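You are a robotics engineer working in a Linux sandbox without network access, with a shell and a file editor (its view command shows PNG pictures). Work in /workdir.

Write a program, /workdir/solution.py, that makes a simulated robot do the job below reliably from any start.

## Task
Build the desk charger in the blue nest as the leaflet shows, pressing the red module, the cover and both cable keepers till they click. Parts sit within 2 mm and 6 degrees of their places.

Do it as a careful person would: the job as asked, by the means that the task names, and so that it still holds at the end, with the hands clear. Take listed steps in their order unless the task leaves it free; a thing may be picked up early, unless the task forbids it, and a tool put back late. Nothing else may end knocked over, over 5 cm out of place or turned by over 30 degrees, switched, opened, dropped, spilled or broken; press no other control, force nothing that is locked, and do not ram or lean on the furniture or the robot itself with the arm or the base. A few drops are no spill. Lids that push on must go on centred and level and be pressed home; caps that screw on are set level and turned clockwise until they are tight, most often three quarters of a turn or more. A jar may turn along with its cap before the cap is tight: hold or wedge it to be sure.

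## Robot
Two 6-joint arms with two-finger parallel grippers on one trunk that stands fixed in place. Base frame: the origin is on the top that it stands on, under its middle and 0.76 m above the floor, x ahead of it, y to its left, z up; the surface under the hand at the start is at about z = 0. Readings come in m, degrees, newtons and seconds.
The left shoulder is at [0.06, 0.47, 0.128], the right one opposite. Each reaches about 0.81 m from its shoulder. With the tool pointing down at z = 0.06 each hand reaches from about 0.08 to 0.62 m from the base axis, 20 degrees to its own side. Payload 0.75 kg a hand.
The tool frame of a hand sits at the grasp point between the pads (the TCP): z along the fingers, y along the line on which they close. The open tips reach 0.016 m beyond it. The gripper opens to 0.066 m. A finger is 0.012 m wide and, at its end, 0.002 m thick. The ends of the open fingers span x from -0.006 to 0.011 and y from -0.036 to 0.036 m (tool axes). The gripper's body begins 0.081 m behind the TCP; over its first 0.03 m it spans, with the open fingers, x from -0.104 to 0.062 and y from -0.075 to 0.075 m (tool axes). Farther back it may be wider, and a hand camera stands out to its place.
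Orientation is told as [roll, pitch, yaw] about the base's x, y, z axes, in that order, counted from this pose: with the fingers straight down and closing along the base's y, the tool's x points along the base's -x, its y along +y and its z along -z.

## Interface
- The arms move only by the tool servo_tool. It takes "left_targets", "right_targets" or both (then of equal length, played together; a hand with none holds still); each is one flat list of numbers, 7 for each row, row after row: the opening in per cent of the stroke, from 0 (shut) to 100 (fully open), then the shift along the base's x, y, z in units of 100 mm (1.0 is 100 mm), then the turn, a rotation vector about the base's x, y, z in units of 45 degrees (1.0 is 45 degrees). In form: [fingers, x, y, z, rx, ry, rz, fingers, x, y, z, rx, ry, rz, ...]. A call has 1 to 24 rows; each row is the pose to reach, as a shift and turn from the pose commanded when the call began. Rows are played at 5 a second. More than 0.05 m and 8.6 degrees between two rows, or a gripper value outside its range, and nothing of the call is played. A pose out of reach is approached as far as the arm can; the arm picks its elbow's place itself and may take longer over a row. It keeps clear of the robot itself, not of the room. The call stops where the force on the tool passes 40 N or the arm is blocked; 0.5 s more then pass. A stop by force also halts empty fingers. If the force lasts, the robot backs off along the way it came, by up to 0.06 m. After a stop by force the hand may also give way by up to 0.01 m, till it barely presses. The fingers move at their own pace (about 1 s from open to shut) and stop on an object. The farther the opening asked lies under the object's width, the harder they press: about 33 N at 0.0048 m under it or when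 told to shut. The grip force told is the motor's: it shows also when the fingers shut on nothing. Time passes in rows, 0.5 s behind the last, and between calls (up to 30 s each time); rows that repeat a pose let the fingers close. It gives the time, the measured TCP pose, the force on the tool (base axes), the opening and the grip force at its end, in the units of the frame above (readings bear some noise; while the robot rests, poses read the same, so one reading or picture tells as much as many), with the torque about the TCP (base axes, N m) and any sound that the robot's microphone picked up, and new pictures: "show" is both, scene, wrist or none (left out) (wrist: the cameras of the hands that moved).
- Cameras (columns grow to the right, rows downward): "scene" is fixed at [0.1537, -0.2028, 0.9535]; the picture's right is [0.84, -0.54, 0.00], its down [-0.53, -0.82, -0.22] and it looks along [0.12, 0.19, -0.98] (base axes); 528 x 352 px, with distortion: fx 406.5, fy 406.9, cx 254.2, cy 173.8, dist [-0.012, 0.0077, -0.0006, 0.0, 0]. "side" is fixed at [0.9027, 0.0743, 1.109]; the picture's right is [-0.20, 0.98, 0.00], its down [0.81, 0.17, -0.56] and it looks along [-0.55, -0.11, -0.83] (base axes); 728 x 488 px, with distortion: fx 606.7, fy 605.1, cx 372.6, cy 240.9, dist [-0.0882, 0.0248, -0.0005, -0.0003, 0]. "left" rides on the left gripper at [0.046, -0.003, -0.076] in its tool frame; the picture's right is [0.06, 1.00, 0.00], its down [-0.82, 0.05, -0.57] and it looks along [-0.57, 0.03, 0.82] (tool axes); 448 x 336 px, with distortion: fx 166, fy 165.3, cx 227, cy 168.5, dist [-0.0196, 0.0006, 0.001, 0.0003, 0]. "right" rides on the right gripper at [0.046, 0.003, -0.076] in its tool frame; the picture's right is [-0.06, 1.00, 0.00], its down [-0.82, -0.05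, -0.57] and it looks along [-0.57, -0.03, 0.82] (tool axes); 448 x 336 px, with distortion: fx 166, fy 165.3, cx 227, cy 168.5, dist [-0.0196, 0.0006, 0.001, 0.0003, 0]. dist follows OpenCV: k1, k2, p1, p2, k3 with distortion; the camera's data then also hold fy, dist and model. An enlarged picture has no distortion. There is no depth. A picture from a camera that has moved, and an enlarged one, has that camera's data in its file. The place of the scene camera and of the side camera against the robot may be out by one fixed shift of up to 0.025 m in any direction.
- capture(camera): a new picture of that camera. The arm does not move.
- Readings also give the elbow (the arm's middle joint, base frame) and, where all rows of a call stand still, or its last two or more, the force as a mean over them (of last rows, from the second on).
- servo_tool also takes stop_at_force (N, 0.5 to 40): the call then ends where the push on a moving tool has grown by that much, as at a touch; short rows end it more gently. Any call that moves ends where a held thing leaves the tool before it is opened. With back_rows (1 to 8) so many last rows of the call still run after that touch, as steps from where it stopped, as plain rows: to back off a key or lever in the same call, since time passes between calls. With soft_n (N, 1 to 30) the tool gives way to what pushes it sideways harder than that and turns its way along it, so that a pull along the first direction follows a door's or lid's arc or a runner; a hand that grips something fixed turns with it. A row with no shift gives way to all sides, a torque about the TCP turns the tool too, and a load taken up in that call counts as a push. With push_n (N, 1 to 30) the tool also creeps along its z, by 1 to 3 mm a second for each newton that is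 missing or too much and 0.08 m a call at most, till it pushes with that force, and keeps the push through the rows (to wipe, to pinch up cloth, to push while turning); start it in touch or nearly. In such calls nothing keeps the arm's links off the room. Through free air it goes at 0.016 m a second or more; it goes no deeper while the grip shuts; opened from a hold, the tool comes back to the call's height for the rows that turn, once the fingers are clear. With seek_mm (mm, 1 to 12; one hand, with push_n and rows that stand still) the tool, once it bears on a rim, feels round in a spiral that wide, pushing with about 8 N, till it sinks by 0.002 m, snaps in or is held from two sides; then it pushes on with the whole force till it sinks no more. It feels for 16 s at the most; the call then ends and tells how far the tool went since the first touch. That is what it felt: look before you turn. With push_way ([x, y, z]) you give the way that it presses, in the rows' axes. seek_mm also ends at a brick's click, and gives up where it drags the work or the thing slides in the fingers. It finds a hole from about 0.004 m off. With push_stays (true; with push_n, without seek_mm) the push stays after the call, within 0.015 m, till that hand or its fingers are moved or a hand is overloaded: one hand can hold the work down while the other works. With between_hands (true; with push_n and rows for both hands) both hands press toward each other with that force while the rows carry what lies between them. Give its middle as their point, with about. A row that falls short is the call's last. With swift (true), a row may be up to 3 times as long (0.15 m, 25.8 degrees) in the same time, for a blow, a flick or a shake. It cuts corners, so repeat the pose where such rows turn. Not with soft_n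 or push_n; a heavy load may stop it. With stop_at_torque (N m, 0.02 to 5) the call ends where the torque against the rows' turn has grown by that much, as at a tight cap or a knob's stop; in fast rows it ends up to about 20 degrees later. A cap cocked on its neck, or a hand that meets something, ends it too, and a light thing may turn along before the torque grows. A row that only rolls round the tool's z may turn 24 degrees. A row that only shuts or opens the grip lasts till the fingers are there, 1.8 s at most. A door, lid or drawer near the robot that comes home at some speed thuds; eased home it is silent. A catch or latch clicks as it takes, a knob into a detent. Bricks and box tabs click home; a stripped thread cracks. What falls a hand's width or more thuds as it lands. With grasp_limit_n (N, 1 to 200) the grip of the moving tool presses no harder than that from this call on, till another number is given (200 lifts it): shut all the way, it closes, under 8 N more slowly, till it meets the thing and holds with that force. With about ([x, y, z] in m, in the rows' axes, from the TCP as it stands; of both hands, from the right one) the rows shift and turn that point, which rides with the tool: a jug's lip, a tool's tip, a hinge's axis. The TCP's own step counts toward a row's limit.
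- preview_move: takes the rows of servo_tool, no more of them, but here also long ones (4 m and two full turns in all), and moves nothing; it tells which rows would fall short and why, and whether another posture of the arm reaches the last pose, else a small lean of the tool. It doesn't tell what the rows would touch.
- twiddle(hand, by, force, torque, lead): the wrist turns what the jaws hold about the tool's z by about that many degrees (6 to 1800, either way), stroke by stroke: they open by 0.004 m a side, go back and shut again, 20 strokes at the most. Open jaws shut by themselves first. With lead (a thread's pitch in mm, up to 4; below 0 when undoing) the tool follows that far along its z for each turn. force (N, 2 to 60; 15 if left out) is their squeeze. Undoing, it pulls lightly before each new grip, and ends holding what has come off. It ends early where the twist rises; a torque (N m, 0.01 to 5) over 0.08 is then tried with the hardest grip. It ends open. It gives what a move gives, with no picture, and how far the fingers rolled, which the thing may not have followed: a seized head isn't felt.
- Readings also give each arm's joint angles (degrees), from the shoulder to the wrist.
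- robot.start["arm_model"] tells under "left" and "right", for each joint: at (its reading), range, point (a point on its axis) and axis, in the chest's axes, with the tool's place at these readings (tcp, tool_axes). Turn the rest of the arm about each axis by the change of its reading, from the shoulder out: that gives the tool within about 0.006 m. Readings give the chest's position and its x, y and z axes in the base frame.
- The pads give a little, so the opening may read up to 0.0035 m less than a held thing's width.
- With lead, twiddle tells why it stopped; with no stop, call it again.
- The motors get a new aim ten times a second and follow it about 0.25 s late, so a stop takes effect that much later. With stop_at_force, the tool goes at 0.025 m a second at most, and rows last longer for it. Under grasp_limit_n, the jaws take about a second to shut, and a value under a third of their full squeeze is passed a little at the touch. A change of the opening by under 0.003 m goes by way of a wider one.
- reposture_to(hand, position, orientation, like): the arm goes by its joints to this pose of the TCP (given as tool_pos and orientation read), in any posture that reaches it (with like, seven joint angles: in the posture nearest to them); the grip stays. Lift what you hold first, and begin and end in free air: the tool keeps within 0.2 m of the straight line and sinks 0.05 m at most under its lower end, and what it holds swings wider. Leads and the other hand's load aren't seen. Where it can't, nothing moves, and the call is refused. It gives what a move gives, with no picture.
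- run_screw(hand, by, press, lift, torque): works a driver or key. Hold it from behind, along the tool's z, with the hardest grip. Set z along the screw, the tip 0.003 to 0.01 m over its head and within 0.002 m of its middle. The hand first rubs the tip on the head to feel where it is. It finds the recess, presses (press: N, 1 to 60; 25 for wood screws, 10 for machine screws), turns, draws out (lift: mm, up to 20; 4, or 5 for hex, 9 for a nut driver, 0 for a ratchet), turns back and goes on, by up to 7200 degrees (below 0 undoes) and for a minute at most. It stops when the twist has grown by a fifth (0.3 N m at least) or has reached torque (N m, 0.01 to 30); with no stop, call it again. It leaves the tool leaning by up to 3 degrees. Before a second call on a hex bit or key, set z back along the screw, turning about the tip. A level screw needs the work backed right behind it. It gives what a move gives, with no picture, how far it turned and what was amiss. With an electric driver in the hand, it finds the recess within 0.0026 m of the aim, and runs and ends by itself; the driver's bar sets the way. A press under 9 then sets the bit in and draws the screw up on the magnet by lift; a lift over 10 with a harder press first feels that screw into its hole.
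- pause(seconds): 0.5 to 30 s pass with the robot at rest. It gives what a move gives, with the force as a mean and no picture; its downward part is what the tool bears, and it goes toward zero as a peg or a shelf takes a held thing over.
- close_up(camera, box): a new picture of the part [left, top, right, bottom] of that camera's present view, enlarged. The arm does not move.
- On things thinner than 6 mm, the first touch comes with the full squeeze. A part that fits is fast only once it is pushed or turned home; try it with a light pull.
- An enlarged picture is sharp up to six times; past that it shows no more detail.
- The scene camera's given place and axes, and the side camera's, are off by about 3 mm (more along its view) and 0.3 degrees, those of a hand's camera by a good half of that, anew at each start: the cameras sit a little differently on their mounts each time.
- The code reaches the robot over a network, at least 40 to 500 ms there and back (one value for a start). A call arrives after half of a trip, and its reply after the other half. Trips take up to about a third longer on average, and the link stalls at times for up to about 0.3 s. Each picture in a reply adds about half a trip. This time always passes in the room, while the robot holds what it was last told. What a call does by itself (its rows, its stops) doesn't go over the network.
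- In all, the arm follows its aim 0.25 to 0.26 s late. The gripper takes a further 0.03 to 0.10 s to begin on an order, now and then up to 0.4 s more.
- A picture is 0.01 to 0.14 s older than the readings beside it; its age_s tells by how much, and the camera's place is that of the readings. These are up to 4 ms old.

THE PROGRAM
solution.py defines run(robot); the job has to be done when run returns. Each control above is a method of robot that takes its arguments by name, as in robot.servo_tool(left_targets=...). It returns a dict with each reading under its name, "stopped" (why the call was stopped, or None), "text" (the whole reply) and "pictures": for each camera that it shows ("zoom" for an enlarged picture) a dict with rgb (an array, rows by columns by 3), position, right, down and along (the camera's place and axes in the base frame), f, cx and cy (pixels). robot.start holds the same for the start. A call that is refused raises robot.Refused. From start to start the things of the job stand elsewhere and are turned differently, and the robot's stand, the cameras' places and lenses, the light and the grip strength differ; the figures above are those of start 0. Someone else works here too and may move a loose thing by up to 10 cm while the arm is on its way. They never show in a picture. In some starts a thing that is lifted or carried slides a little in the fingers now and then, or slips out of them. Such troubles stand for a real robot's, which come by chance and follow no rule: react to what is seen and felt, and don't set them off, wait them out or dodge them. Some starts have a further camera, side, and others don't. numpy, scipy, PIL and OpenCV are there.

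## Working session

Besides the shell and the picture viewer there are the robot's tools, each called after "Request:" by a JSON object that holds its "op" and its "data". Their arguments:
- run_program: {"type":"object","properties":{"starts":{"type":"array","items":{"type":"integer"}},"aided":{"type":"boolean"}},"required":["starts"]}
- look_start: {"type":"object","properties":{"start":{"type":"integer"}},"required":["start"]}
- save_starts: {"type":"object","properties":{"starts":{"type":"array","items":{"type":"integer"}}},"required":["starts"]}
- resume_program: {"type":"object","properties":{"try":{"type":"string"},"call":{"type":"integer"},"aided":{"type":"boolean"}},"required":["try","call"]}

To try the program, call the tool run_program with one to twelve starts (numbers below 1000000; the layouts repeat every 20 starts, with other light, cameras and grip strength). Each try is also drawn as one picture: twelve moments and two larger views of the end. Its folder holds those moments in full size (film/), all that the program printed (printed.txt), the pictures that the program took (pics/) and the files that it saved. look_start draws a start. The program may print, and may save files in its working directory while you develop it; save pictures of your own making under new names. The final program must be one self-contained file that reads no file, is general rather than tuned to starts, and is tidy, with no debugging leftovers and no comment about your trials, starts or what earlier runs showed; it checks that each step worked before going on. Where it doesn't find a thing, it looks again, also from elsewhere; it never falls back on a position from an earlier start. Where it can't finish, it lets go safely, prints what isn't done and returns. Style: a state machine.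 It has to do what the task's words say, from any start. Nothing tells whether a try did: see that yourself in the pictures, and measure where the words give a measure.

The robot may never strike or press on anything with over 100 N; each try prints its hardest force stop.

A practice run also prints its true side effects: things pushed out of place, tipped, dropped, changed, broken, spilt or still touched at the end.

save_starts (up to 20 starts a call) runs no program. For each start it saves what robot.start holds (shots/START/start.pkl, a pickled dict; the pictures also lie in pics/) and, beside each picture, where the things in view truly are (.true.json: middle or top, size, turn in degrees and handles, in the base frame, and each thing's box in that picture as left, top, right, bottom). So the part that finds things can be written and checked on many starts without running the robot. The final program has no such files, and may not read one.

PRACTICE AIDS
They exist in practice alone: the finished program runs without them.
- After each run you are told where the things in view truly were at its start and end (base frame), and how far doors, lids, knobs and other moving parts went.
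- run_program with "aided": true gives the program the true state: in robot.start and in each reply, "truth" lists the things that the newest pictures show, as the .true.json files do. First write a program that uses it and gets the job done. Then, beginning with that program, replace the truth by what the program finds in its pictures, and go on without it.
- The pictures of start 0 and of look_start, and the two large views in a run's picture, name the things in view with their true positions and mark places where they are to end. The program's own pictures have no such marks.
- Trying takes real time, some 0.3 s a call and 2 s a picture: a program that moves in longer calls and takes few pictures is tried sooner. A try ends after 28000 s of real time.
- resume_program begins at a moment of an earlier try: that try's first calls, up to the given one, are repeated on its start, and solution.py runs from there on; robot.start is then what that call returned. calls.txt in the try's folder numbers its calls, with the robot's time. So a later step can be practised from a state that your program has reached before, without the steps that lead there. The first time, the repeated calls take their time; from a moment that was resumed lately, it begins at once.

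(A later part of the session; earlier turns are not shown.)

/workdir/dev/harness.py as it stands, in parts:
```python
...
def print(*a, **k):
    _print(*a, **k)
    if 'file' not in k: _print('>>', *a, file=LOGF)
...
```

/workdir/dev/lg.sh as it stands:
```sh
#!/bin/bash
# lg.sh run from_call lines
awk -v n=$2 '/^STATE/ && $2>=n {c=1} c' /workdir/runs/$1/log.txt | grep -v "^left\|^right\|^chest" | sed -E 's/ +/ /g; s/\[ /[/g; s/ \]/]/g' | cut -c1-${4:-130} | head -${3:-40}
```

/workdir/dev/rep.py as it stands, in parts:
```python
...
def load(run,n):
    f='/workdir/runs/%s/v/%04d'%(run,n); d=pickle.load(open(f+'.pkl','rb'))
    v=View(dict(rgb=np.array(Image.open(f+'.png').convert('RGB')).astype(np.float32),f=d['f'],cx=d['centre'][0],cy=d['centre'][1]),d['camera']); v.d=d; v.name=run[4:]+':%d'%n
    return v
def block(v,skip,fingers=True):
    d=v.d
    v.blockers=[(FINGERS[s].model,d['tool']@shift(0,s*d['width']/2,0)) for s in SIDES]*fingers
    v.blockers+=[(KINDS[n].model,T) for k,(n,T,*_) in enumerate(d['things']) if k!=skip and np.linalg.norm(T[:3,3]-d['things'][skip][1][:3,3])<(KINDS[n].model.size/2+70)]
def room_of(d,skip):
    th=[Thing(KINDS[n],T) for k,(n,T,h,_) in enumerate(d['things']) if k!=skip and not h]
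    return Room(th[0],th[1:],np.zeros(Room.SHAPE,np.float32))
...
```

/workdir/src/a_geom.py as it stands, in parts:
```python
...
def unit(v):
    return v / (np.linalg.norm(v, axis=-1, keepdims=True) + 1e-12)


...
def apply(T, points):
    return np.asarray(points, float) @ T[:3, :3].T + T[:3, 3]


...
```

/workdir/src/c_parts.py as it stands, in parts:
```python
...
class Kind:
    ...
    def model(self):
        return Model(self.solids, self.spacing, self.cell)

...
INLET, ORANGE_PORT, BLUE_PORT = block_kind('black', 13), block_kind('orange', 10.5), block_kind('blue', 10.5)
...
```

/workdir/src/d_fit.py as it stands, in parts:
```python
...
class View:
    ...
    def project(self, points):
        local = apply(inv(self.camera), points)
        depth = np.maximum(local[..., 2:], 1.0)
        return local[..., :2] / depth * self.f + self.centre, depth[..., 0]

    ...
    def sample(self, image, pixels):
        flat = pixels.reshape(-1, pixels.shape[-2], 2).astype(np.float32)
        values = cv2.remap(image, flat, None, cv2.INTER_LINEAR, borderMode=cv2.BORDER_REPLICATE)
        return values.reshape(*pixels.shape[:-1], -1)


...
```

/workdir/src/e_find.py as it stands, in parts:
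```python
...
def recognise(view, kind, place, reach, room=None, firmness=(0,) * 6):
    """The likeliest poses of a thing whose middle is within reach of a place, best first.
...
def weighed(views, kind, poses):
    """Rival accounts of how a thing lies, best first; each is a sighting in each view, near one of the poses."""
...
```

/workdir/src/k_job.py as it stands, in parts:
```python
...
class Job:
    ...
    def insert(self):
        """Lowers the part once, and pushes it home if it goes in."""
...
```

```bash
cd /workdir; cat src/d_fit.py; cat dev/mont.py dev/rep.py
```

```text
# ---------------------------------------------------------------- pictures and pose fitting

def camera_pose(picture):
    u, _, vt = np.linalg.svd(np.c_[picture['right'], picture['down'], picture['along']])
    return pose(u @ vt, np.array(picture['position']) * 1000)


class View:
    """An undistorted picture, the pose of its camera, and the things that may stand in the way."""

    def __init__(self, picture, camera, source=None):
        self.picture, self.source = picture, source
        self.mount = inv(source.pose) @ camera if source else None
        self.rgb = cv2.GaussianBlur(picture['rgb'].astype(np.float32), (0, 0), 0.8)
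        self.f, self.centre = picture['f'], np.array([picture['cx'], picture['cy']])
        self.shape = np.array(self.rgb.shape[1::-1])
        self.camera, self.blockers, self.colours = camera, [], {}
        self.dx = cv2.Scharr(self.rgb, cv2.CV_32F, 1, 0, scale=1 / 32)
        self.dy = cv2.Scharr(self.rgb, cv2.CV_32F, 0, 1, scale=1 / 32)

    def refresh(self):
        """Takes over what has been learnt since about where the camera is."""
        self.camera = self.source.pose @ self.mount

    def crop(self, point, field):
        """The part of the view that shows a field that wide round a point."""
        pixel, depth = self.project(point)
        half = field / 2 * self.f / depth
        (u0, v0), (u1, v1) = np.clip(pixel - half, 0, self.shape - 16).astype(int), np.clip(pixel + half, 16, self.shape).astype(int)
        part = View(dict(rgb=self.picture['rgb'][v0:v1, u0:u1], f=self.f, cx=self.centre[0] - u0, cy=self.centre[1] - v0), self.camera)
        part.blockers = self.blockers
        return part

    def suits(self, colour):
        """For each pixel, whether it could have this colour: 0 to 1."""
        if colour not in self.colours:
            self.colours[colour] = likeness(self.rgb, colour, 2.0)
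        return self.colours[colour]

    def project(self, points):
        local = apply(inv(self.camera), points)
        depth = np.maximum(local[..., 2:], 1.0)
        return local[..., :2] / depth * self.f + self.centre, depth[..., 0]

    def ray(self, pixels):
        pixels = np.asarray(pixels, float)
        return unit(np.insert((pixels - self.centre) / self.f, 2, 1.0, axis=-1) @ self.camera[:3, :3].T)

    def on_level(self, pixels, height):
        ray = self.ray(pixels)
        return self.camera[:3, 3] + ray * ((height - self.camera[2, 3]) / np.minimum(ray[..., 2:], -0.05))

    def inside(self, pixels, margin=3):
        return ((pixels > margin) & (pixels < self.shape - 1 - margin)).all(-1)

    def free(self, points):
        """Which points lie in the picture and behind none of the blockers."""
        free = self.inside(self.project(points)[0])
        for model, T in self.blockers:
            back = inv(T)
            free[free] = ~model.hides(apply(back, points[free]), apply(back, self.camera[:3, 3]))
        return free

    def sample(self, image, pixels):
        flat = pixels.reshape(-1, pixels.shape[-2], 2).astype(np.float32)
        values = cv2.remap(image, flat, None, cv2.INTER_LINEAR, borderMode=cv2.BORDER_REPLICATE)
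        return values.reshape(*pixels.shape[:-1], -1)


def unstacked(pixels, along, cell):
    """The length that each piece of edge counts for, where several may lie on one another in the picture."""
    lengths, cells = np.linalg.norm(along, axis=1), (pixels // cell).astype(np.int64)
    upright = np.abs(along[:, 0]) > np.abs(along[:, 1])
    group = np.unique((cells[:, 0] * 100000 + cells[:, 1]) * 2 + upright, return_inverse=True)[1]
    return lengths * np.minimum(1, 1.4 * cell / (np.bincount(group, lengths)[group] + 1e-9))


class Contour:
    """The edges of a model that show in one view."""

    def __init__(self, view, model, T, most=500):
        self.view, self.model = view, model
        index, points, rim, outward, colours = model.edges_seen(apply(inv(T), view.camera[:3, 3]))
        keep = np.flatnonzero(view.free(apply(T, points + 0.5 * outward)))
        self.share, self.thinning = len(keep) / max(len(points), 1), max(len(keep) / most, 1)
        keep = keep[np.linspace(0, len(keep) - 1, min(most, len(keep))).astype(int)]
        self.index, self.points, self.rim, self.outward = index[keep], points[keep], rim[keep], outward[keep]
        self.colours = colours[keep]

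    def lay(self, T):
        """Projects the edges; slope tells how far each one moves across itself for a step of the pose."""
        view, world = self.view, apply(T, self.points)
        self.pixels, depth = view.project(world)
        along = view.project(world + 0.1 * self.model.along[self.index] @ T[:3, :3].T)[0] - self.pixels
        self.scale = view.f / depth
        pieces = 10 * along * self.model.length[self.index, None]
        self.weight = unstacked(self.pixels, pieces, max(2.5, self.model.spacing * self.scale.mean())) / self.scale
        self.length = self.weight.sum() * self.thinning
        self.weight /= max(self.weight.mean(), 1e-9)
        self.across = unit(along) @ [[0, 1], [-1, 0]]
        out = view.project(world + 0.1 * self.outward @ T[:3, :3].T)[0] - self.pixels
        self.across *= np.where((out * self.across).sum(1) < 0, -1, 1)[:, None]
        local = np.c_[self.across, -(self.across * (self.pixels - view.centre)).sum(1) / view.f] * self.scale[:, None]
        push = local @ view.camera[:3, :3].T
        self.slope = np.c_[push, np.radians(np.cross(world - T[:3, 3], push))]

    def search(self, reach):
        """Finds the picture's edges on short lines across the model's."""
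        steps = np.arange(-reach, reach + 1.0)
        lines = self.pixels[:, None] + self.across[:, None] * steps[:, None]
        dx, dy = self.view.sample(self.view.dx, lines), self.view.sample(self.view.dy, lines)
        a, b = self.across[:, None, :1].astype(np.float32), self.across[:, None, 1:].astype(np.float32)
        across, along = ((dx * a + dy * b) ** 2).sum(2), ((dy * a - dx * b) ** 2).sum(2)
        size = np.sqrt(across)
        low, mid, high = size[:, :-2], size[:, 1:-1], size[:, 2:]
        peak = (mid > low) & (mid >= high)
        self.offset = steps[1:-1] + peak * 0.5 * (high - low) / np.maximum(2 * mid - low - high, 1e-6)
        sharp = (across / (across + along + 1e-6))[:, 1:-1] ** 6
        self.strength = peak * sharp * mid ** 2 / (mid ** 2 + 3.5 ** 2) * (0.15 + 0.85 * self.coloured(lines))
        self.pull = self.strength * np.sqrt(np.minimum(mid, 40) / 10 + 0.2)

    def coloured(self, lines):
        """Whether an edge at each step of the lines would have the model's colours beside it."""
        suit = np.zeros(lines.shape[:2], np.float32)
        for k in np.unique(self.colours):
            mine = (self.colours == k).any(1)
            suit[mine] = np.maximum(suit[mine], self.view.sample(self.view.suits(self.model.colours[k]), lines[mine])[..., 0])
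        nearby = cv2.dilate(np.pad(suit, ((0, 0), (1, 1)), mode='edge'), np.ones((1, 3)))
        inner, outer = nearby[:, :-4], nearby[:, 4:]
        return np.where(self.rim[:, None], inner, np.minimum(inner, outer))

    def residual(self, moved, width):
        miss = self.offset - moved[:, None]
        vote = self.pull * np.exp(-0.5 * (miss / width) ** 2)
        total = vote.sum(1)
        return (vote * miss).sum(1) / (total + 1e-9), self.weight * total / (total + 0.25)

    def support(self, width=1.2):
        return (self.strength * np.exp(-0.5 * (self.offset / width) ** 2)).max(1)


def fit(model, T, views, widths=(5, 3, 1.6, 1.0), prior=None, most=500):
    """Moves a pose till the model's edges lie on the pictures'.

    widths: how far off, in pixels, an edge may be in each round.
    prior: a pose and the 6x6 information that holds the result near it.
    Returns the pose, the share of edges found, and the information in the pictures.
    """
    info, contours = np.zeros((6, 6)), []
    for width in widths:
        contours = [c for c in (Contour(view, model, T, most) for view in views) if len(c.index) > 5]
        if not contours:
            return T, 0.0, info
        for c in contours:
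            c.lay(T)
            c.search(int(3 * width) + 2)
        step = np.zeros(6)
        for _ in range(5):
            info, force = np.zeros((6, 6)), np.zeros(6)
            for c in contours:
                miss, weight = c.residual(c.slope @ step, width)
                weight = weight * min(1.0, 60 / len(miss)) / (0.5 * width) ** 2
                info += (c.slope.T * weight) @ c.slope
                force += c.slope.T @ (weight * miss)
            stiffness = info + 0.02 * np.eye(6)
            if prior is not None:
                stiffness, force = stiffness + prior[1], force + prior[1] @ (gap(prior[0], T) - step)
            step += np.linalg.solve(stiffness, force)
        T = nudged(T, step)
    for c in contours:
        c.lay(T)
        c.search(4)
    found = sum(c.support() @ c.weight for c in contours) / sum(c.weight.sum() for c in contours)
    return T, float(found), info


def anneal(model, T, view, doubt, seed):
    """Tries many poses that the covariance allows, ever closer round the best, and returns the best."""
    contour, dice = Contour(view, model, T, 220), np.random.default_rng(seed)
    if len(contour.index) <= 5:
        return T
    contour.lay(T)
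    root = np.linalg.cholesky(doubt)
    slope = (contour.slope @ root).astype(np.float32)
    blur = np.linalg.norm(slope, axis=1).max()
    reach = int(min(3 * blur, 80)) + 4
    contour.search(reach)
    starts = np.arange(len(slope)) * (2 * reach - 1) + reach - 0.5
    draws = 1.2 * dice.standard_normal((2000, 6), np.float32)
    for scatter in (0.5, 0.35, 0.24, 0.16, 0.1, 0.06, 0.04):
        width = max(0.3 * scatter * blur, 1.0)
        table = cv2.GaussianBlur(contour.strength.astype(np.float32), (0, 1), width) * 2.5 * width
        table = (np.minimum(table, 1) - 0.5 * cv2.blur(np.minimum(table, 1), (int(8 * width), 1))).ravel()
        moved = np.clip(draws @ slope.T, 1 - reach, reach - 1)
        score = table[(moved + starts).astype(np.int32)] @ contour.weight / len(slope) - 0.002 * (draws ** 2).sum(1)
        best = draws[np.argsort(-score)[:int(10 + 120 * scatter)]]
        draws = np.vstack([best, best[dice.integers(len(best), size=900)] + scatter * dice.standard_normal((900, 6), np.float32)])
    return nudged(T, root @ best[0])


class Matcher:
    """Slides a model's edges over a shrunken picture."""

    BINS = 12

    def __init__(self, view, zoom, slack=1.0):
        self.view, self.zoom = view, min(zoom, 1.0)
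        small = cv2.resize(view.rgb, None, fx=self.zoom, fy=self.zoom, interpolation=cv2.INTER_AREA)
        small = cv2.GaussianBlur(small, (0, 0), 0.6)
        dx, dy = cv2.Scharr(small, cv2.CV_32F, 1, 0, scale=1 / 32), cv2.Scharr(small, cv2.CV_32F, 0, 1, scale=1 / 32)
        xx, xy, yy = (dx * dx).sum(2), (dx * dy).sum(2), (dy * dy).sum(2)
        size = np.sqrt(xx + yy)
        size *= size > 0.6 * cv2.dilate(size, np.ones((3, 3)))
        strength, heading = size ** 2 / (size ** 2 + 6.0 ** 2), np.arctan2(2 * xy, xx - yy)
        self.pad = max(small.shape[:2]) // 2
        self.maps = []
        for k in range(self.BINS):
            match = strength * (0.5 + 0.5 * np.cos(heading - 2 * np.pi * k / self.BINS)) ** 8
            match = cv2.GaussianBlur(cv2.dilate(match, np.ones((3, 3))), (0, 0), 0.8 * slack)
            match -= 0.6 * cv2.blur(match, (15, 15))
            self.maps.append(cv2.copyMakeBorder(match, *[self.pad] * 4, cv2.BORDER_CONSTANT, value=0.1))

    def scores(self, model, T, first, count):
        """The table of scores for the shifts, in shrunken pixels, from the first on."""
        view = self.view
        index, points, *_ = model.edges_seen(apply(inv(T), view.camera[:3, 3]))
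        world = apply(T, points)
        pixels, depth = view.project(world)
        along = view.project(world + model.along[index] @ T[:3, :3].T * model.length[index, None])[0] - pixels
        run = np.cumsum(unstacked(pixels, along, 2.5 / self.zoom))
        pick = np.searchsorted(run, (np.arange(80) + 0.5) / 80 * run[-1])
        bins = np.round((np.arctan2(along[pick, 1], along[pick, 0]) / np.pi + 0.5) * self.BINS).astype(int) % self.BINS
        spots = np.round((pixels[pick] + 0.5) * self.zoom - 0.5).astype(int) + self.pad + first
        total = np.zeros(count[::-1], np.float32)
        for k, (u, v) in zip(bins, np.clip(spots, 0, np.subtract(self.maps[0].shape[::-1], count))):
            total += self.maps[k][v:v + count[1], u:u + count[0]]
        return total / len(pick) * np.sqrt(run[-1] * depth.mean() / view.f / (5 * model.size))

    def best(self, model, T, reach):
        """The best score within reach pixels, and the pose moved there on its level."""
        reach = min(int(reach * self.zoom), self.pad)
        table = self.scores(model, T, -reach, (2 * reach + 1,) * 2)
        v, u = np.unravel_index(table.argmax(), table.shape)
        middle = apply(T, model.middle)
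        moved = self.view.on_level(self.view.project(middle)[0] + np.subtract((u, v), reach) / self.zoom, middle[2])
        return float(table[v, u]), shift(*(moved - middle)) @ T
#!/usr/bin/env python3
import sys
from PIL import Image, ImageDraw
# usage: mont.py out cols scale files...
out,cols,sc=sys.argv[1],int(sys.argv[2]),float(sys.argv[3]); fs=sys.argv[4:]
ims=[Image.open(f).convert('RGB') for f in fs]
w=int(max(i.width for i in ims)*sc);h=int(max(i.height for i in ims)*sc)
W=Image.new('RGB',(w*cols,h*((len(ims)+cols-1)//cols)))
for k,i in enumerate(ims):
    i=i.resize((int(i.width*sc),int(i.height*sc)),Image.LANCZOS) if sc!=1 else i
    ImageDraw.Draw(i).text((2,2),fs[k].split('/')[-1][:-4],fill=(255,255,0))
    W.paste(i,((k%cols)*w,(k//cols)*h))
W.save(out)
# offline replay helpers
import sys,re
sys.path.insert(0,'/workdir/dev')
from lab import *
exec(src())
np.set_printoptions(precision=2,suppress=True,linewidth=170)
KINDS={k:v for k,v in list(globals().items()) if isinstance(v,Kind)}
TRUE={'HOUSING':'lower housing','BOARD':'main board','GUIDE':'light guide','COOLER':'cooling block','MODULE':'control module','INLET':'mains inlet','ORANGE_PORT':'orange port block','BLUE_PORT':'blue port block','COVER':'top cover','KEEPER':'cable keeper','NEST':'assembly nest'}
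def load(run,n):
    f='/workdir/runs/%s/v/%04d'%(run,n); d=pickle.load(open(f+'.pkl','rb'))
    v=View(dict(rgb=np.array(Image.open(f+'.png').convert('RGB')).astype(np.float32),f=d['f'],cx=d['centre'][0],cy=d['centre'][1]),d['camera']); v.d=d; v.name=run[4:]+':%d'%n
    return v
def block(v,skip,fingers=True):
    d=v.d
    v.blockers=[(FINGERS[s].model,d['tool']@shift(0,s*d['width']/2,0)) for s in SIDES]*fingers
    v.blockers+=[(KINDS[n].model,T) for k,(n,T,*_) in enumerate(d['things']) if k!=skip and np.linalg.norm(T[:3,3]-d['things'][skip][1][:3,3])<(KINDS[n].model.size/2+70)]
def room_of(d,skip):
    th=[Thing(KINDS[n],T) for k,(n,T,h,_) in enumerate(d['things']) if k!=skip and not h]
    return Room(th[0],th[1:],np.zeros(Room.SHAPE,np.float32))
def truth_of(v,name,near):
    c=[t for t in v.d['truth'] or [] if t['name']==TRUE[name]]
    return min(c,key=lambda t:np.linalg.norm(np.array(t['centre'])*1000-near)) if c else None
def drawn(v,model,T,text=''):
    im=np.clip(v.picture['rgb'],0,255).astype(np.uint8).copy(); c=Contour(v,model,T,1500)
    if len(c.index)>5:
        c.lay(T); c.search(4)
        for p,s in zip(c.pixels,c.support()):
            x,y=int(round(p[0])),int(round(p[1]))
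            if 0<=x<im.shape[1] and 0<=y<im.shape[0]: im[y,x]=(0,255,255) if s>0.35 else (255,0,255)
    cv2.putText(im,v.name+' '+text,(3,12),0,0.42,(255,255,0)); return im
def locates(pat):
    for d in sorted(glob.glob('/workdir/runs/'+pat)):
        run=os.path.basename(d); first=None
        if not os.path.exists(d+'/log.txt'): continue
        for line in open(d+'/log.txt'):
            w=line.split()
            if line.startswith('STATE'): first=int(w[1]) if 'find' in w else None
            elif w[:1]==['track'] and first is not None and w[1].isdigit(): first=int(w[1])
            elif w[:1]==['adopt'] and first is not None:
                ns=[n for n in range(first+1,int(w[1])+1) if os.path.exists(d+'/v/%04d.pkl'%n)]
                mid=np.array([float(x) for x in re.search(r'\[(.*?)\]',line).group(1).split()])
                yield run,w[2],ns,mid
class FR:
    start=pickle.load(open('/workdir/shots/0/start.pkl','rb'))
def tiles_of(run,last):
    """the overhead tiles of the panorama that ended with call `last`"""
    d='/workdir/runs/'+run+'/pics/'; out=[]
    ns=sorted(int(os.path.basename(f).split('_')[0]) for f in glob.glob(d+'*_zoom.json'))
    groups=[]
    for n in ns:
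        e=json.load(open(d+'%03d_zoom.json'%n))
        if e['position'][2]>0.7:
            e['n']=n
            if groups and groups[-1][-1]['n']==n-1 and groups[-1][-1]['position']==e['position']: groups[-1].append(e)
            else: groups.append([e])
    g=min(groups,key=lambda g:abs(g[-1]['n']-last))
    for e in g: e['rgb']=np.array(Image.open(d+'%03d_zoom.png'%e['n']).convert('RGB')).astype(np.float32)
    return g
def bench_of(run,last=0):
    g=tiles_of(run,last); cam=Camera('scene',g[0],camera_pose(g[0]))
    b=Bench(FR); b.overheads=[cam]; b.belief.admit(cam,spread(15,.3))
    for a in b.arms: a.note(a.forward(a.folded(150)))
    return b,top_view(g,cam,WORK_AREA,1.5)
NM={id(v):k for k,v in KINDS.items()}
```

```bash
cd /workdir; R=runs/026_start140/v; S=runs/026_start158/v; ls $S | awk -F. '$1+0>=300 && $1+0<=310' | tr '\n' ' '; python dev/mont.py /tmp/m.png 4 0.9 $R/0258.png $R/0260.png $R/0262.png $R/0264.png $S/0303.png $S/0305.png $S/0307.png $S/0309.png $S/0259.png $S/0261.png $R/0286.png $R/0288.png
```

```text
0303.pkl 0303.png 0305.pkl 0305.png 0307.pkl 0307.png 0309.pkl 0309.png 0309o.png Traceback (most recent call last):
  File "/workdir/dev/mont.py", line 6, in <module>
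    ims=[Image.open(f).convert('RGB') for f in fs]
         ~~~~~~~~~~^^^
    fp = builtins.open(filename, "rb")
FileNotFoundError: [Errno 2] No such file or directory: 'runs/026_start158/v/0259.png'
```

View /tmp/m.png

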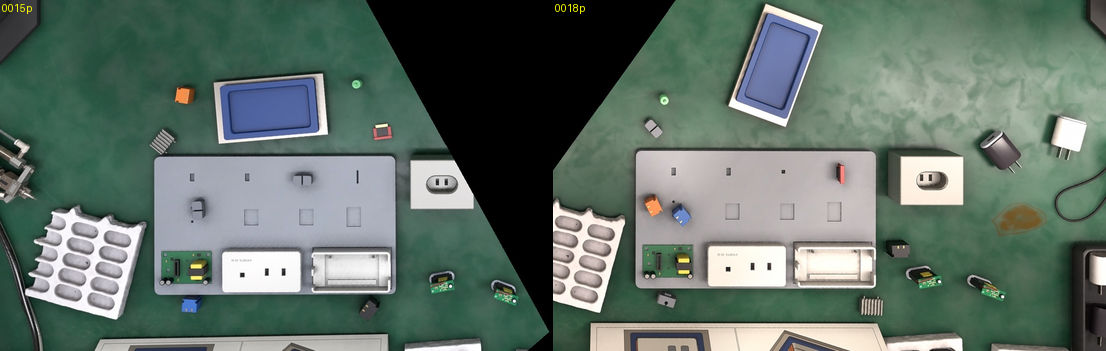

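```bash
cd /workdir; R=runs/026_start140/v; S=runs/026_start158/v; python dev/mont.py /tmp/m.png 4 0.9 $R/0258.png $R/0260.png $R/0262.png $R/0264.png $S/0303.png $S/0305.png $S/0307.png $S/0309.png $(ls $S/025[0-9].png | tail -1) $S/0261.png $R/0286.png $R/0288.png
```

```text
(no output)
```

View /tmp/m.png

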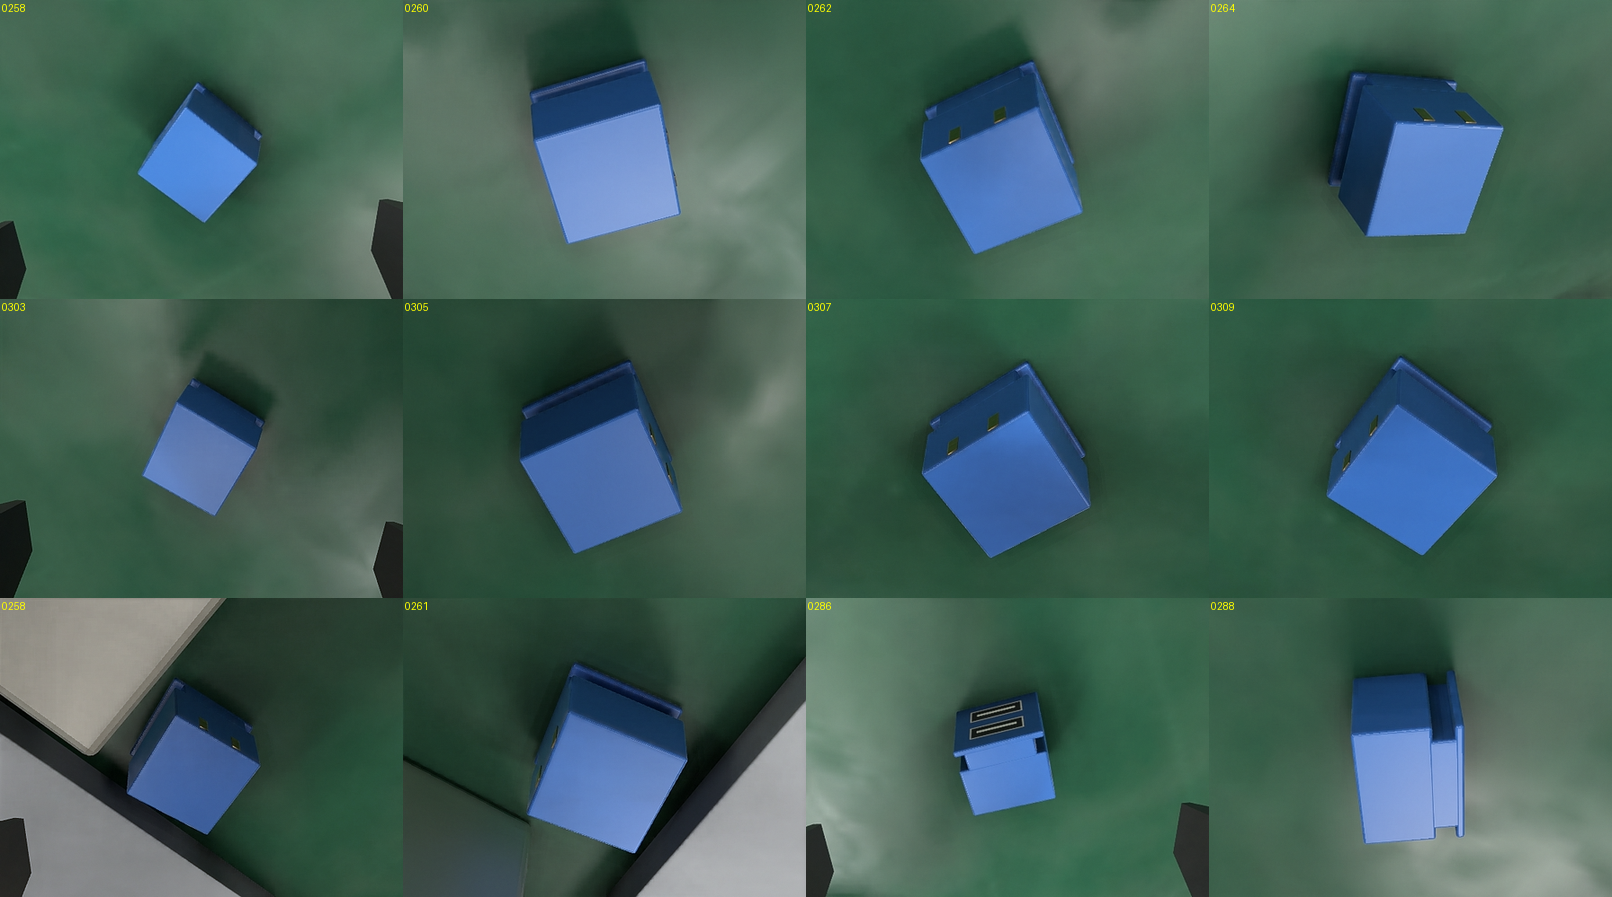

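```bash
cd /workdir; export OMP_NUM_THREADS=1 OPENBLAS_NUM_THREADS=1; cat dev/t_loc.py; cat > /tmp/t_pad.py <<'E'
import sys; sys.path.insert(0,'/workdir/dev')
from rep import *
for run,ns in (('026_start140',(258,260,262,264)),('026_start158',(303,305,307,309)),('026_start158',(258,261))):
    vs=[load(run,n) for n in ns]
    k=[i for i,t in enumerate(vs[-1].d['things']) if t[0]=='BLUE_PORT'][0]
    for v in vs: block(v,k)
    place=apply(vs[-1].d['things'][k][1],BLUE_PORT.model.middle)
    fresh=[s.T for s in recognise(vs[-1],BLUE_PORT,place,7,room_of(vs[-1].d,k))]
    for m,r in weighed(vs,BLUE_PORT,fresh):
        print(run,'%.2f'%m,'z',r[-1].T[:3,2],'x',r[-1].T[:3,0],'score',np.array([s.score for s in r]),'sup',np.array([s.support for s in r]),'col',np.array([s.colour for s in r]))
        for v,s in zip(vs,r):
            P=apply(s.T,np.array([(-6.3,4.06,21),(-6.3,-4.06,21)]))
            if s.T[:3,2]@unit(v.camera[:3,3]-P[0])>0.1:
                rgb=v.sample(v.rgb,v.project(P)[0][None]); print('    ',v.name,cv2.cvtColor(rgb/255,cv2.COLOR_RGB2HSV)[0].ravel())
E
python /tmp/t_pad.py
```

```text
exec(open('/workdir/dev/rep.py').read())
ims=[]
def swing(m,T,mm,deg):
    A=lever(T[:3,3]-apply(T,m.middle)); return A@np.diag(spread(mm,deg)**2)@A.T
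for run,name,ns,mid in locates(sys.argv[2] if len(sys.argv)>2 else '0[12]*'):
    if name not in sys.argv[1].split(',') or not ns or (run=='022_start1' and ns[0]>350) or (run=='022_start5' and ns[0]>330): continue
    K=KINDS[name]; m=K.model; views=[]; rivals=[]; t0=time.time(); txt=''
    for n in ns:
        v=load(run,n)
        ks=[k for k,t in enumerate(v.d['things']) if t[0]==name]
        if not ks: break
        k=min(ks,key=lambda k:np.linalg.norm(apply(v.d['things'][k][1],m.middle)-mid))
        block(v,k); place=apply(v.d['things'][k][1],m.middle); views.append(v)
        F=recognise(v,K,place,14,room_of(v.d,k))
        fresh=[s.T for s in F]
        rivals=weighed(views,K,fresh[:3]+[r[-1].T for _,r in rivals]+fresh[3:])
        best=rivals[0][1]; T=best[-1].T
        txt+=' | s%s d%.2f az%.0f'%(','.join('%.2f'%s.support for s in best),rivals[0][0]-(rivals[1][0] if len(rivals)>1 else -9),np.degrees(np.arctan2(T[1,2],T[0,2])) if tilt_of(T)>45 and tilt_of(T)<135 else yaw_of(T))
        if len(views)==2: break
    if not views: continue
    t=truth_of(v,name,mid)
    print(v.name,name[:4],t and (t['yaw'],t['tilt']),'t%.0f'%tilt_of(T),t and (apply(T,m.middle)-np.array(t['centre'])*1000).round(0),txt,'%.1fs'%(time.time()-t0))
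    ims.append(drawn(v,m,T))
sheet(ims[:20],5,'/tmp/m.png')
026_start140 1.78 z [ 0.87 -0.5   0.  ] x [ 0. -0. -1.] score [0.36 0.46 0.48 0.47] sup [0.73 0.74 0.75 0.73] col [0.98 1.   0.97 0.97]
     start140:258 [210.42   0.7    0.35 211.27   0.66   0.35]
026_start140 1.67 z [0.5  0.87 0.  ] x [ 0. -0. -1.] score [0.46 0.44 0.37 0.4 ] sup [0.69 0.76 0.66 0.66] col [0.99 1.   0.98 0.97]
     start140:262 [213.81   0.58   0.55 212.47   0.58   0.55]
026_start140 1.67 z [-0.86  0.5  -0.  ] x [ 0. -0. -1.] score [0.51 0.46 0.36 0.34] sup [0.8  0.74 0.71 0.68] col [0.99 1.   0.97 0.96]
     start140:262 [106.47   0.54   0.21 103.16   0.55   0.21]
     start140:264 [102.93   0.49   0.24 101.67   0.46   0.25]
026_start158 1.65 z [-0.87 -0.49  0.  ] x [-0.01  0.01 -1.  ] score [0.32 0.43 0.45 0.44] sup [0.73 0.69 0.72 0.7 ] col [0.99 0.99 0.97 0.98]
     start158:303 [212.78   0.75   0.33 213.11   0.75   0.33]
026_start158 1.56 z [ 0.87  0.49 -0.  ] x [-0.01  0.01 -1.  ] score [0.46 0.41 0.34 0.35] sup [0.8  0.66 0.68 0.67] col [1.   1.   0.97 0.98]
     start158:305 [208.75   0.4    0.29 201.89   0.32   0.26]
     start158:307 [93.35  0.53  0.22 99.15  0.55  0.22]
     start158:309 [ 97.57   0.4    0.22 102.19   0.42   0.22]
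026_start158 1.45 z [-0.49  0.87  0.01] x [-0.01  0.01 -1.  ] score [0.37 0.24 0.43 0.4 ] sup [0.65 0.62 0.69 0.67] col [1.   0.98 0.97 0.98]
     start158:305 [211.42   0.79   0.27 211.05   0.8    0.27]
026_start158 0.94 z [ 0.16 -0.99 -0.01] x [-0.    0.01 -1.  ] score [0.5  0.43] sup [0.77 0.68] col [0.97 0.99]
026_start158 0.77 z [-0.16  0.99  0.01] x [ 0.    0.01 -1.  ] score [0.38 0.39] sup [0.72 0.66] col [0.96 1.  ]
     start158:258 [85.92  0.58  0.14 82.76  0.57  0.14]
     start158:261 [165.57   0.24   0.24 188.93   0.31   0.21]
026_start158 0.71 z [-0.99 -0.16  0.01] x [ 0.01 -0.01  1.  ] score [0.33 0.38] sup [0.58 0.64] col [0.96 0.99]
     start158:258 [221.19   0.35   0.28 220.96   0.35   0.29]
```

```bash
cd /workdir; grep -B7 -m3 "something is in the way" runs/026_start144/log.txt | sed -E 's/ +/ /g; s/\[ /[/g' | cut -c1-150;  echo; grep -B7 "something is in the way" runs/026_start153/log.txt | sed -E 's/ +/ /g; s/\[ /[/g' | cut -c1-150 | head -26; grep -E "plan |adopt|>>" runs/026_start153/log.txt | tail -30 | sed -E 's/ +/ /g; s/\[ /[/g' | cut -c1-130
```

```text
 mv 301 r free to [462.96 -40.53 57.5 ] miss [4.77 3.18 10.31] F [4.6 3.3 1.6] w 65.9
 mv 302 r free to [462.35 -40.55 56.77] miss [4.16 3.16 9.58] F [-2.9 -2.9 -1.6] w 65.9
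 mv 303 r free to [462.81 -40.52 54.19] miss [4.62 3.19 7. ] F [10.4 9.3 0.1] w 65.9
 mv 304 r free to [463.22 -39.63 47.95] miss [4.98 4.07 16.76] F [-1. -1.9 3.9] w 65.9
 mv 305 r free to [462.66 -39.66 48.07] miss [4.42 4.04 16.88] F [-12.9 -12.7 2.4] w 65.9
 mv 306 r free to [464.04 -39.52 47.98] miss [5.8 4.18 16.79] F [-4.2 -5. 4.7] w 65.9
 mv 307 r free to [461.52 -38.97 47.72] miss [3.27 4.74 16.52] F [-13.2 -11.5 2.6] w 65.9
>> top cover: something is in the way of the fingers
--
 mv 334 r free to [460.58 -34.42 51.19] miss [1.68 3.7 1.38] F [11.6 10.2 -1. ] w 65.9
 mv 335 r free to [460. -35.84 51.78] miss [1.09 2.27 1.97] F [-2.9 -2.4 -2.2] w 65.9
 mv 336 r free to [461.11 -35.52 53.79] miss [2.2 2.6 3.99] F [1.1 0.4 -2.3] w 65.9
 mv 337 r free to [461.26 -34.32 36.95] miss [3.1 3.85 3.13] F [12.5 11.9 -0.7] w 65.9
 mv 338 r free to [461.36 -34.41 37.17] miss [3.2 3.76 3.34] F [8.4 7.1 -1.3] w 65.9
 mv 339 r free to [461.56 -34.31 37.47] miss [3.41 3.86 3.64] F [11.5 9.8 -0.4] w 65.9
 mv 340 r free to [460.98 -34.93 37.57] miss [2.83 3.24 3.75] F [-0.4 0.2 -2.2] w 65.9
>> top cover: something is in the way of the fingers
--
 mv 366 r free to [460.86 -40.15 54.55] miss [1.98 3.25 5.77] F [-3.1 -3.6 -1.1] w 65.9
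 mv 367 r free to [460.36 -39.78 55.5 ] miss [1.48 3.62 6.72] F [-0.1 -0.3 0.5] w 65.9
 mv 368 r free to [461.61 -39.03 55.01] miss [2.73 4.38 6.24] F [9.2 8.7 0.8] w 65.9
 mv 369 r free to [462.62 -38.29 48.67] miss [3.5 5.11 15.89] F [5.5 4.5 6.5] w 65.9
 mv 370 r free to [462.52 -38.6 48.75] miss [3.4 4.8 15.97] F [-7.1 -5. 2.5] w 65.9
 mv 371 r free to [462.02 -38.11 48.23] miss [2.9 5.29 15.46] F [-6.7 -6.4 3.2] w 65.9
 mv 372 r free to [461.27 -38.36 48.12] miss [2.14 5.04 15.34] F [-7.9 -6.5 3. ] w 65.9
>> top cover: something is in the way of the fingers

 mv 444 r free to [250.33 -72.46 52.57] miss [1.72 -0.2 0.71] F [1.7 -0.7 -0.9] w 23.5
 track 0445 KEEPER OK sup [0.43 0.43] inn [-0.8 -0.15 0.42 -0.2 1.58 -0.49] z 1.9
 mv 446 r free to [247.7 -72.08 33.55] miss [-0.75 -0.07 -2.37] F [-0.8 2. -1.4] w 23.5
 mv 447 r free to [248.8 -70.63 28.26] miss [0.24 1.01 8.33] F [-2.7 -3.1 8.5] w 22.9
 mv 448 r free to [249.14 -70.25 28.25] miss [0.59 1.4 8.33] F [-2.4 -3.3 8.1] w 22.9
 mv 449 r free to [249.35 -70.05 28.44] miss [0.8 1.6 8.52] F [-1.4 -8.6 7.7] w 23.2
 mv 450 r free to [249.47 -69.75 28.44] miss [0.92 1.89 8.51] F [-2.2 -2.8 7.6] w 23.1
>> second cable keeper: something is in the way of the fingers
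--
 mv 523 l free to [319.07 132.13 54.56] miss [3.8 -2.51 2.43] F [2.8 -2.9 2.5] w 35.3
 mv 524 l free to [318.97 132.33 53.58] miss [3.71 -2.31 1.45] F [1.2 -2.2 2. ] w 35.3
 mv 525 l free to [318.97 132.43 53.37] miss [3.71 -2.21 1.25] F [2.5 -2.5 2.8] w 35.3
 mv 526 l free to [319.17 131.15 37.14] miss [3.87 -3.52 1.01] F [2.4 -3.8 2.7] w 35.3
 mv 527 l free to [318.77 132.35 36.17] miss [3.47 -2.32 0.04] F [0.9 -1.2 1. ] w 35.3
 mv 528 l free to [320.45 134.64 35.19] miss [5.16 -0.03 -0.94] F [0.6 1.7 1.4] w 35.3
 mv 529 l free to [319.94 134.13 34.19] miss [4.64 -0.53 -1.94] F [2.2 -2.8 0.9] w 35.3
>> second cable keeper: something is in the way of the fingers
--
 mv 553 l free to [315.89 137.71 54.54] miss [3.45 -0.61 1.47] F [-2.5 3.2 2.2] w 22.6
 mv 554 l free to [315.64 138.89 51.42] miss [3.21 0.56 -1.66] F [-0.7 0.5 -0.9] w 22.6
 mv 555 l free to [316.43 139.68 51.53] miss [3.99 1.36 -1.55] F [-2.4 3. -1. ] w 22.6
 mv 556 l free to [317.4 139.71 38.34] miss [4.97 1.38 1.26] F [-2.3 5.1 0.9] w 22.6
 mv 557 l free to [318.21 139.91 37.94] miss [5.78 1.58 0.86] F [-0.9 2.6 0.1] w 22.6
 mv 558 l free to [317.52 140.52 37.96] miss [5.09 2.18 0.88] F [-3.8 6.4 1. ] w 22.6
 mv 559 l free to [317.72 141.11 37.06] miss [5.3 2.78 -0.02] F [-2.5 5.7 -0.2] w 22.6
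>> second cable keeper: something is in the way of the fingers
 adopt 0549 KEEPER [311.74 137.86 27.35] yaw -54.0 tilt 90.1 sup [0.66 0.69] z [27.18 27.68]
 plan 4.73 left w 14 stage lean 0/0 tip [0. -6. 9.5] goal [186.93 264. 13. ]
>> second cable keeper: something is in the way of the fingers
 adopt 0579 KEEPER [311.63 137.9 27.36] yaw -54.0 tilt 90.0 sup [0.65 0.69] z [26.6 27.88]
 plan 4.73 left w 14 stage lean 0/0 tip [0. -6. 9.5] goal [186.93 264. 13. ]
>> second cable keeper: something is in the way of the fingers
 adopt 0608 KEEPER [311.53 137.74 27.1 ] yaw -54.0 tilt 90.0 sup [0.65 0.72] z [26.3 27.65]
 plan 5.18 left w 14 stage lean 30/30 tip [-0. -5.2 12.5] goal [186.93 264. 13. ]
>> second cable keeper: something is in the way of the fingers
 adopt 0637 KEEPER [310.95 138.18 27.21] yaw -56.3 tilt 90.0 sup [0.63 0.66] z [26.14 27.67]
 plan 5.18 left w 14 stage lean 30/30 tip [0. -5.2 12.5] goal [156. -53.07 13. ]
>> second cable keeper: something is in the way of the fingers
 adopt 0667 KEEPER [308.54 139.17 21.03] yaw -87.2 tilt 90.2 sup [0.74 0.67] z [19.87 21.43]
 plan 6.80 left w 26 stage lean 0/0 tip [-4.5 -0. 9.5] goal [186.93 264. 7. ]
 adopt 0690 KEEPER [183.54 264.84 7.05] yaw 63.2 tilt 89.9 sup [0.84 0.73] z [8.36 7.97]
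 plan 3.67 left w 26 stage lean 45/45 tip [-2.12 -0. 7.38] goal [180. 260. 0.]
>> second cable keeper: something is in the way of the fingers
 adopt 0720 KEEPER [182.9 265.01 7.07] yaw 80.9 tilt 89.9 sup [0.77 0.78] z [8.32 8.83]
 plan 3.83 left w 26 stage lean 45/45 tip [-2.12 -0. 7.38] goal [180. 260. -0.]
>> second cable keeper: something is in the way of the fingers
 adopt 0748 KEEPER [185.47 265.46 7.07] yaw 59.6 tilt 89.9 sup [0.75 0.78] z [8.31 8.75]
 plan 5.17 left w 26 stage lean 45/45 tip [-2.12 0. 7.38] goal [180. 260. 0.]
>> second cable keeper: something is in the way of the fingers
 adopt 0778 KEEPER [185.57 265.74 7.06] yaw 74.6 tilt 89.9 sup [0.76 0.78] z [8.07 8.64]
 plan 5.33 left w 26 stage lean 45/45 tip [-2.12 -0. 7.38] goal [180. 260. 0.]
 adopt 0802 KEEPER [184.18 260.91 8.04] yaw 32.9 tilt 0.1 sup [0.81 0.85] z [9.07 9.39]
 plan 1.81 left w 26 final lean 0/0 tip [0. -0. 6.5] goal [224.38 59.31 49.33]
>> second cable keeper: the fingers did not close on it as planned
>> Not fitted: second cable keeper
>> END done 6 calls 815 t=1466 real=2196 cpu=185
```

```bash
cd /workdir; grep -n "STOPPED" runs/026*/log.txt | cut -c1-250; echo; dev/lg.sh 026_start144 280 45 120; echo;  dev/lg.sh 026_start153 490 50 120
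```

```text
runs/026_start143/log.txt:546:   STOPPED 383 stopped in row 3 (right hand): it sank and bears again, or is held from two sides; the commanded pose is now the measured one
runs/026_start144/log.txt:360:   STOPPED 271 stopped in row 8 (right hand): the held thing left the tool; the commanded pose is now the measured one

STATE 289 top cover inspect t=549 real=835
 mv 290 r free to [185.62 -40.04 107.58] miss [5.49 3.24 9.87] F [1.8 2.8 -1.] w 65.9
 track 0291 HOUSING OK sup [0.73 0.73] inn [-0.54 -0.06 0.84 -0.72 -0.29 -0.17] z 2.6
 track 0291 NEST OK sup [0.81] inn [-0.01 0.36 -0.4 -0.12 -0.23 -0.17] z 2.0
 track 0291 HOUSING OK sup [0.73 0.73] inn [-0.13 -0.35 0.76 -1. -0.33 -0.05] z 2.3
 misfit [0.13 -0.61 0.54 -0.07 0.04 -0.06]
 track 0291 INLET OK sup [0.74 0.75] inn [-1.17 0.72 -0.48 2.04 2.36 0.36] z 3.2
 misfit [0.56 -0.3 -0.23 -0.28 0.37 0.17]
 track 0291 ORANGE_PORT OK sup [0.66 0.66] inn [0.11 -0.42 0.18 0.1 -0.65 -0.23] z 0.9
 misfit [-0.32 -0.16 -0.24 0. -0.03 -0.03]
 track 0291 BLUE_PORT OK sup [0.59 0.59] inn [0.04 -0.17 -0.32 -0.5 -0.16 -0.06] z 1.0
 misfit [-0.14 -0.13 -0.12 0.12 -0.03 0.09]
STATE 291 top cover find t=552 real=839
 mv 292 r free to [446.06 -60.2 126.8] miss [7.26 -0.79 11.71] F [-4.1 -7. -1.2] w 65.9
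 mv 294 r free to [474.42 -59.72 127.06] miss [5.48 5.19 10.75] F [-3.3 -3.2 -2.1] w 65.9
 mv 297 r free to [429.51 -26.26 121.59] miss [4.84 6.29 9.21] F [10.5 13.6 4.3] w 65.9
 adopt 0298 COVER [458.04 -38.14 21.37] yaw -85.8 tilt 0.3 sup [0.84 0.66 0.83] z [21.2 18.35 21.55]
 misfit [253.92 -93.14 -21.94 0.46 0.04 -105.26]
STATE 298 top cover choose t=570 real=862
 plan 0.56 right w 58 final lean 15/15 tip [-1.55 -0. 4.2] goal [187.6 -34.76 34.33]
STATE 298 top cover pick t=570 real=862
 mv 299 r free to [462.3 -41.39 72.95] miss [4.02 2.18 9.7] F [-6.9 -6.4 -1.9] w 65.9
 track 0300 COVER OK sup [0.91 0.91] inn [-0.15 -0.25 -0.1 -0.01 -0.08 0.02] z 0.6
 mv 301 r free to [462.96 -40.53 57.5] miss [4.77 3.18 10.31] F [4.6 3.3 1.6] w 65.9
 mv 302 r free to [462.35 -40.55 56.77] miss [4.16 3.16 9.58] F [-2.9 -2.9 -1.6] w 65.9
 mv 303 r free to [462.81 -40.52 54.19] miss [4.62 3.19 7.] F [10.4 9.3 0.1] w 65.9
 mv 304 r free to [463.22 -39.63 47.95] miss [4.98 4.07 16.76] F [-1. -1.9 3.9] w 65.9
 mv 305 r free to [462.66 -39.66 48.07] miss [4.42 4.04 16.88] F [-12.9 -12.7 2.4] w 65.9
 mv 306 r free to [464.04 -39.52 47.98] miss [5.8 4.18 16.79] F [-4.2 -5. 4.7] w 65.9
 mv 307 r free to [461.52 -38.97 47.72] miss [3.27 4.74 16.52] F [-13.2 -11.5 2.6] w 65.9
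>> top cover: something is in the way of the fingers
STATE 307 top cover recover t=588 real=886
 mv 308 r cont to [465.96 -37.05 81.89] miss [4.44 1.91 4.18] F [6.9 6.1 -0.6] w 65.9
STATE 308 top cover review t=590 real=889
 mv 310 r free to [-104.9 -358.2 211.49] miss [7.03 0.79 9.64] F [-3.8 4.6 4.3] w 65.9
 track top TRAY OK sup [0.67] inn [-0.31 0.14 1.93 0.26 0.19 0.06] z 1.9
 nest [187.32 -34.12 10.46] moved [0.03 0.13 -0.02 0. 0. 0.02]
 mv 324 r free to [201.52 -27.81 183.63] miss [6.56 1.07 7.43] F [-2.6 -8.1 -4.6] w 65.9
 nest [187.64 -34.68 10.47] moved [0.31 -0.56 0.01 0. 0. 0.04]
STATE 325 top cover inspect t=608 real=911
 mv 326 r free to [184.29 -42.79 104.31] miss [4.45 0.75 6.59] F [3.2 7.7 2.2] w 65.9
 track 0327 HOUSING OK sup [0.72 0.72] inn [0.26 1.1 0.61 -0.31 -0.23 -0.05] z 2.0
 track 0327 NEST OK sup [0.82] inn [0.18 0.38 -0.47 0.4 0.03 -0.07] z 1.9
 track 0327 HOUSING OK sup [0.72 0.72] inn [-0.07 -0.1 0.2 -0.38 -0.09 -0.03] z 1.1
 misfit [0.11 -0.54 0.58 -0.1 0.03 -0.06]

STATE 493 second cable keeper inspect t=924 real=1583
 mv 494 l free to [220.95 97.57 96.11] miss [0.52 -2.13 -1.26] F [0.9 -1.5 0.4] w 65.8
 track 0495 NEST OK sup [0.81 0.81] inn [0.01 -0.15 -0.29 0.02 0.16 0.1] z 1.1
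 track 0495 COVER OK sup [0.87] inn [-0.02 0.12 -0.23 0.02 -0.07 0.03] z 1.0
 track 0495 COVER OK sup [0.87 0.87] inn [-0.01 0.01 -0.11 0. -0.06 0.02] z 0.5
 misfit [0.66 0.28 0.19 -0.27 0.25 -0.11]
 track 0495 KEEPER OK sup [0.86 0.85] inn [-0.07 0.27 0.42 -0.47 -0.29 -0.] z 1.0
 misfit [0.08 0.04 0.5 0.02 -0.09 -0.1]
STATE 495 second cable keeper find t=927 real=1586
 mv 496 l free to [-109.61 369.01 206.67] miss [-2.94 -2.03 4.85] F [-4.9 -1.7 3.7] w 65.8
 mv 498 r free to [259.81 -79.75 65.23] miss [-2.01 0.21 -1.85] F [-0.6 -1.4 -1.9] w 65.8
 mv 500 r free to [264.42 -70.73 67.12] miss [-0.65 -0.51 0.04] F [-0.9 -1.8 -0.6] w 65.8
 mv 503 r free to [244.59 -83.76 61.51] miss [1.23 -0.02 0.18] F [1.9 3.1 0.9] w 65.8
 lose KEEPER [259. -74. 8.]
STATE 504 second cable keeper search t=953 real=1612
 mv 506 r free to [-110.4 -379.4 199.59] miss [-0.11 1.4 1.58] F [1.2 -0.6 0.9] w 65.8
 track top TRAY OK sup [0.74] inn [-0.18 -0.1 1.38 -0.01 0.05 0.01] z 1.4
 nest [224.67 90.41 10.45] moved [0.01 0. 0. -0. 0. 0.]
 enter KEEPER [314. 137. 20.] yaw 120 tilt 1
STATE 515 second cable keeper find t=962 real=1628
 mv 516 l free to [315.63 147.1 75.81] miss [2.85 -0.48 -1.61] F [-2.3 0.5 -1.1] w 65.8
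 mv 518 l free to [313.11 129.39 80.04] miss [1.97 -1.92 -0.18] F [3.7 -4. 0.7] w 65.8
 adopt 0519 KEEPER [313.92 136.59 21.94] yaw 121.1 tilt 0.2 sup [0.72 0.75] z [22.17 22.2]
 misfit [79.52 -87.75 -35.37 -0.17 -0.12 32.45]
STATE 519 second cable keeper choose t=978 real=1641
 plan 0.31 left w 26 final lean 0/0 tip [0. 0. 6.5] goal [224.3 59.22 49.41]
STATE 519 second cable keeper pick t=978 real=1641
 mv 521 l free to [315.66 135.06 65.05] miss [0.37 1.01 -3.39] F [-2.9 4.5 -3.4] w 35.3
 track 0522 KEEPER OK sup [0.76 0.76] inn [-0.25 0.93 0.07 -0.38 -0.26 0.17] z 1.3
 mv 523 l free to [319.07 132.13 54.56] miss [3.8 -2.51 2.43] F [2.8 -2.9 2.5] w 35.3
 mv 524 l free to [318.97 132.33 53.58] miss [3.71 -2.31 1.45] F [1.2 -2.2 2.] w 35.3
 mv 525 l free to [318.97 132.43 53.37] miss [3.71 -2.21 1.25] F [2.5 -2.5 2.8] w 35.3
 mv 526 l free to [319.17 131.15 37.14] miss [3.87 -3.52 1.01] F [2.4 -3.8 2.7] w 35.3
 mv 527 l free to [318.77 132.35 36.17] miss [3.47 -2.32 0.04] F [0.9 -1.2 1.] w 35.3
 mv 528 l free to [320.45 134.64 35.19] miss [5.16 -0.03 -0.94] F [0.6 1.7 1.4] w 35.3
 mv 529 l free to [319.94 134.13 34.19] miss [4.64 -0.53 -1.94] F [2.2 -2.8 0.9] w 35.3
>> second cable keeper: something is in the way of the fingers
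STATE 529 second cable keeper recover t=995 real=1660
 mv 530 l cont to [324.49 134.56 59.41] miss [4.55 0.42 -4.78] F [4.6 -3.7 -0.9] w 35.3
STATE 530 second cable keeper review t=998 real=1663
 mv 532 l free to [-110.07 369.62 206.3] miss [-3.15 -1.41 4.64] F [-3.9 -1.9 1.3] w 35.3
 track top TRAY OK sup [0.74] inn [-0.17 -0.05 1.33 -0.04 0.01 -0.01] z 1.4
 nest [224.69 90.41 10.45] moved [0.01 0. 0. -0. 0. 0.]
 mv 542 l free to [233.02 86.04 173.21] miss [2.58 2.88 -2.35] F [-5.6 11.7 -4.5] w 65.9
 nest [224.68 90.4 10.46] moved [-0.01 -0.01 0. -0. -0. 0.]
STATE 543 second cable keeper inspect t=1011 real=1679
 mv 544 l free to [221.28 97.42 91.96] miss [0.82 -2.25 -5.41] F [-0.1 -2.9 -1.6] w 65.9
 track 0545 NEST OK sup [0.89 0.89] inn [0.04 0.11 -0.28 -0.04 0.06 0.13] z 1.1
 track 0545 COVER OK sup [0.86] inn [0.02 0.14 -0.06 0.05 -0.1 0.02] z 0.7
 track 0545 COVER OK sup [0.86 0.88] inn [0.03 0.05 -0.01 0.06 -0.2 0.] z 0.4
```

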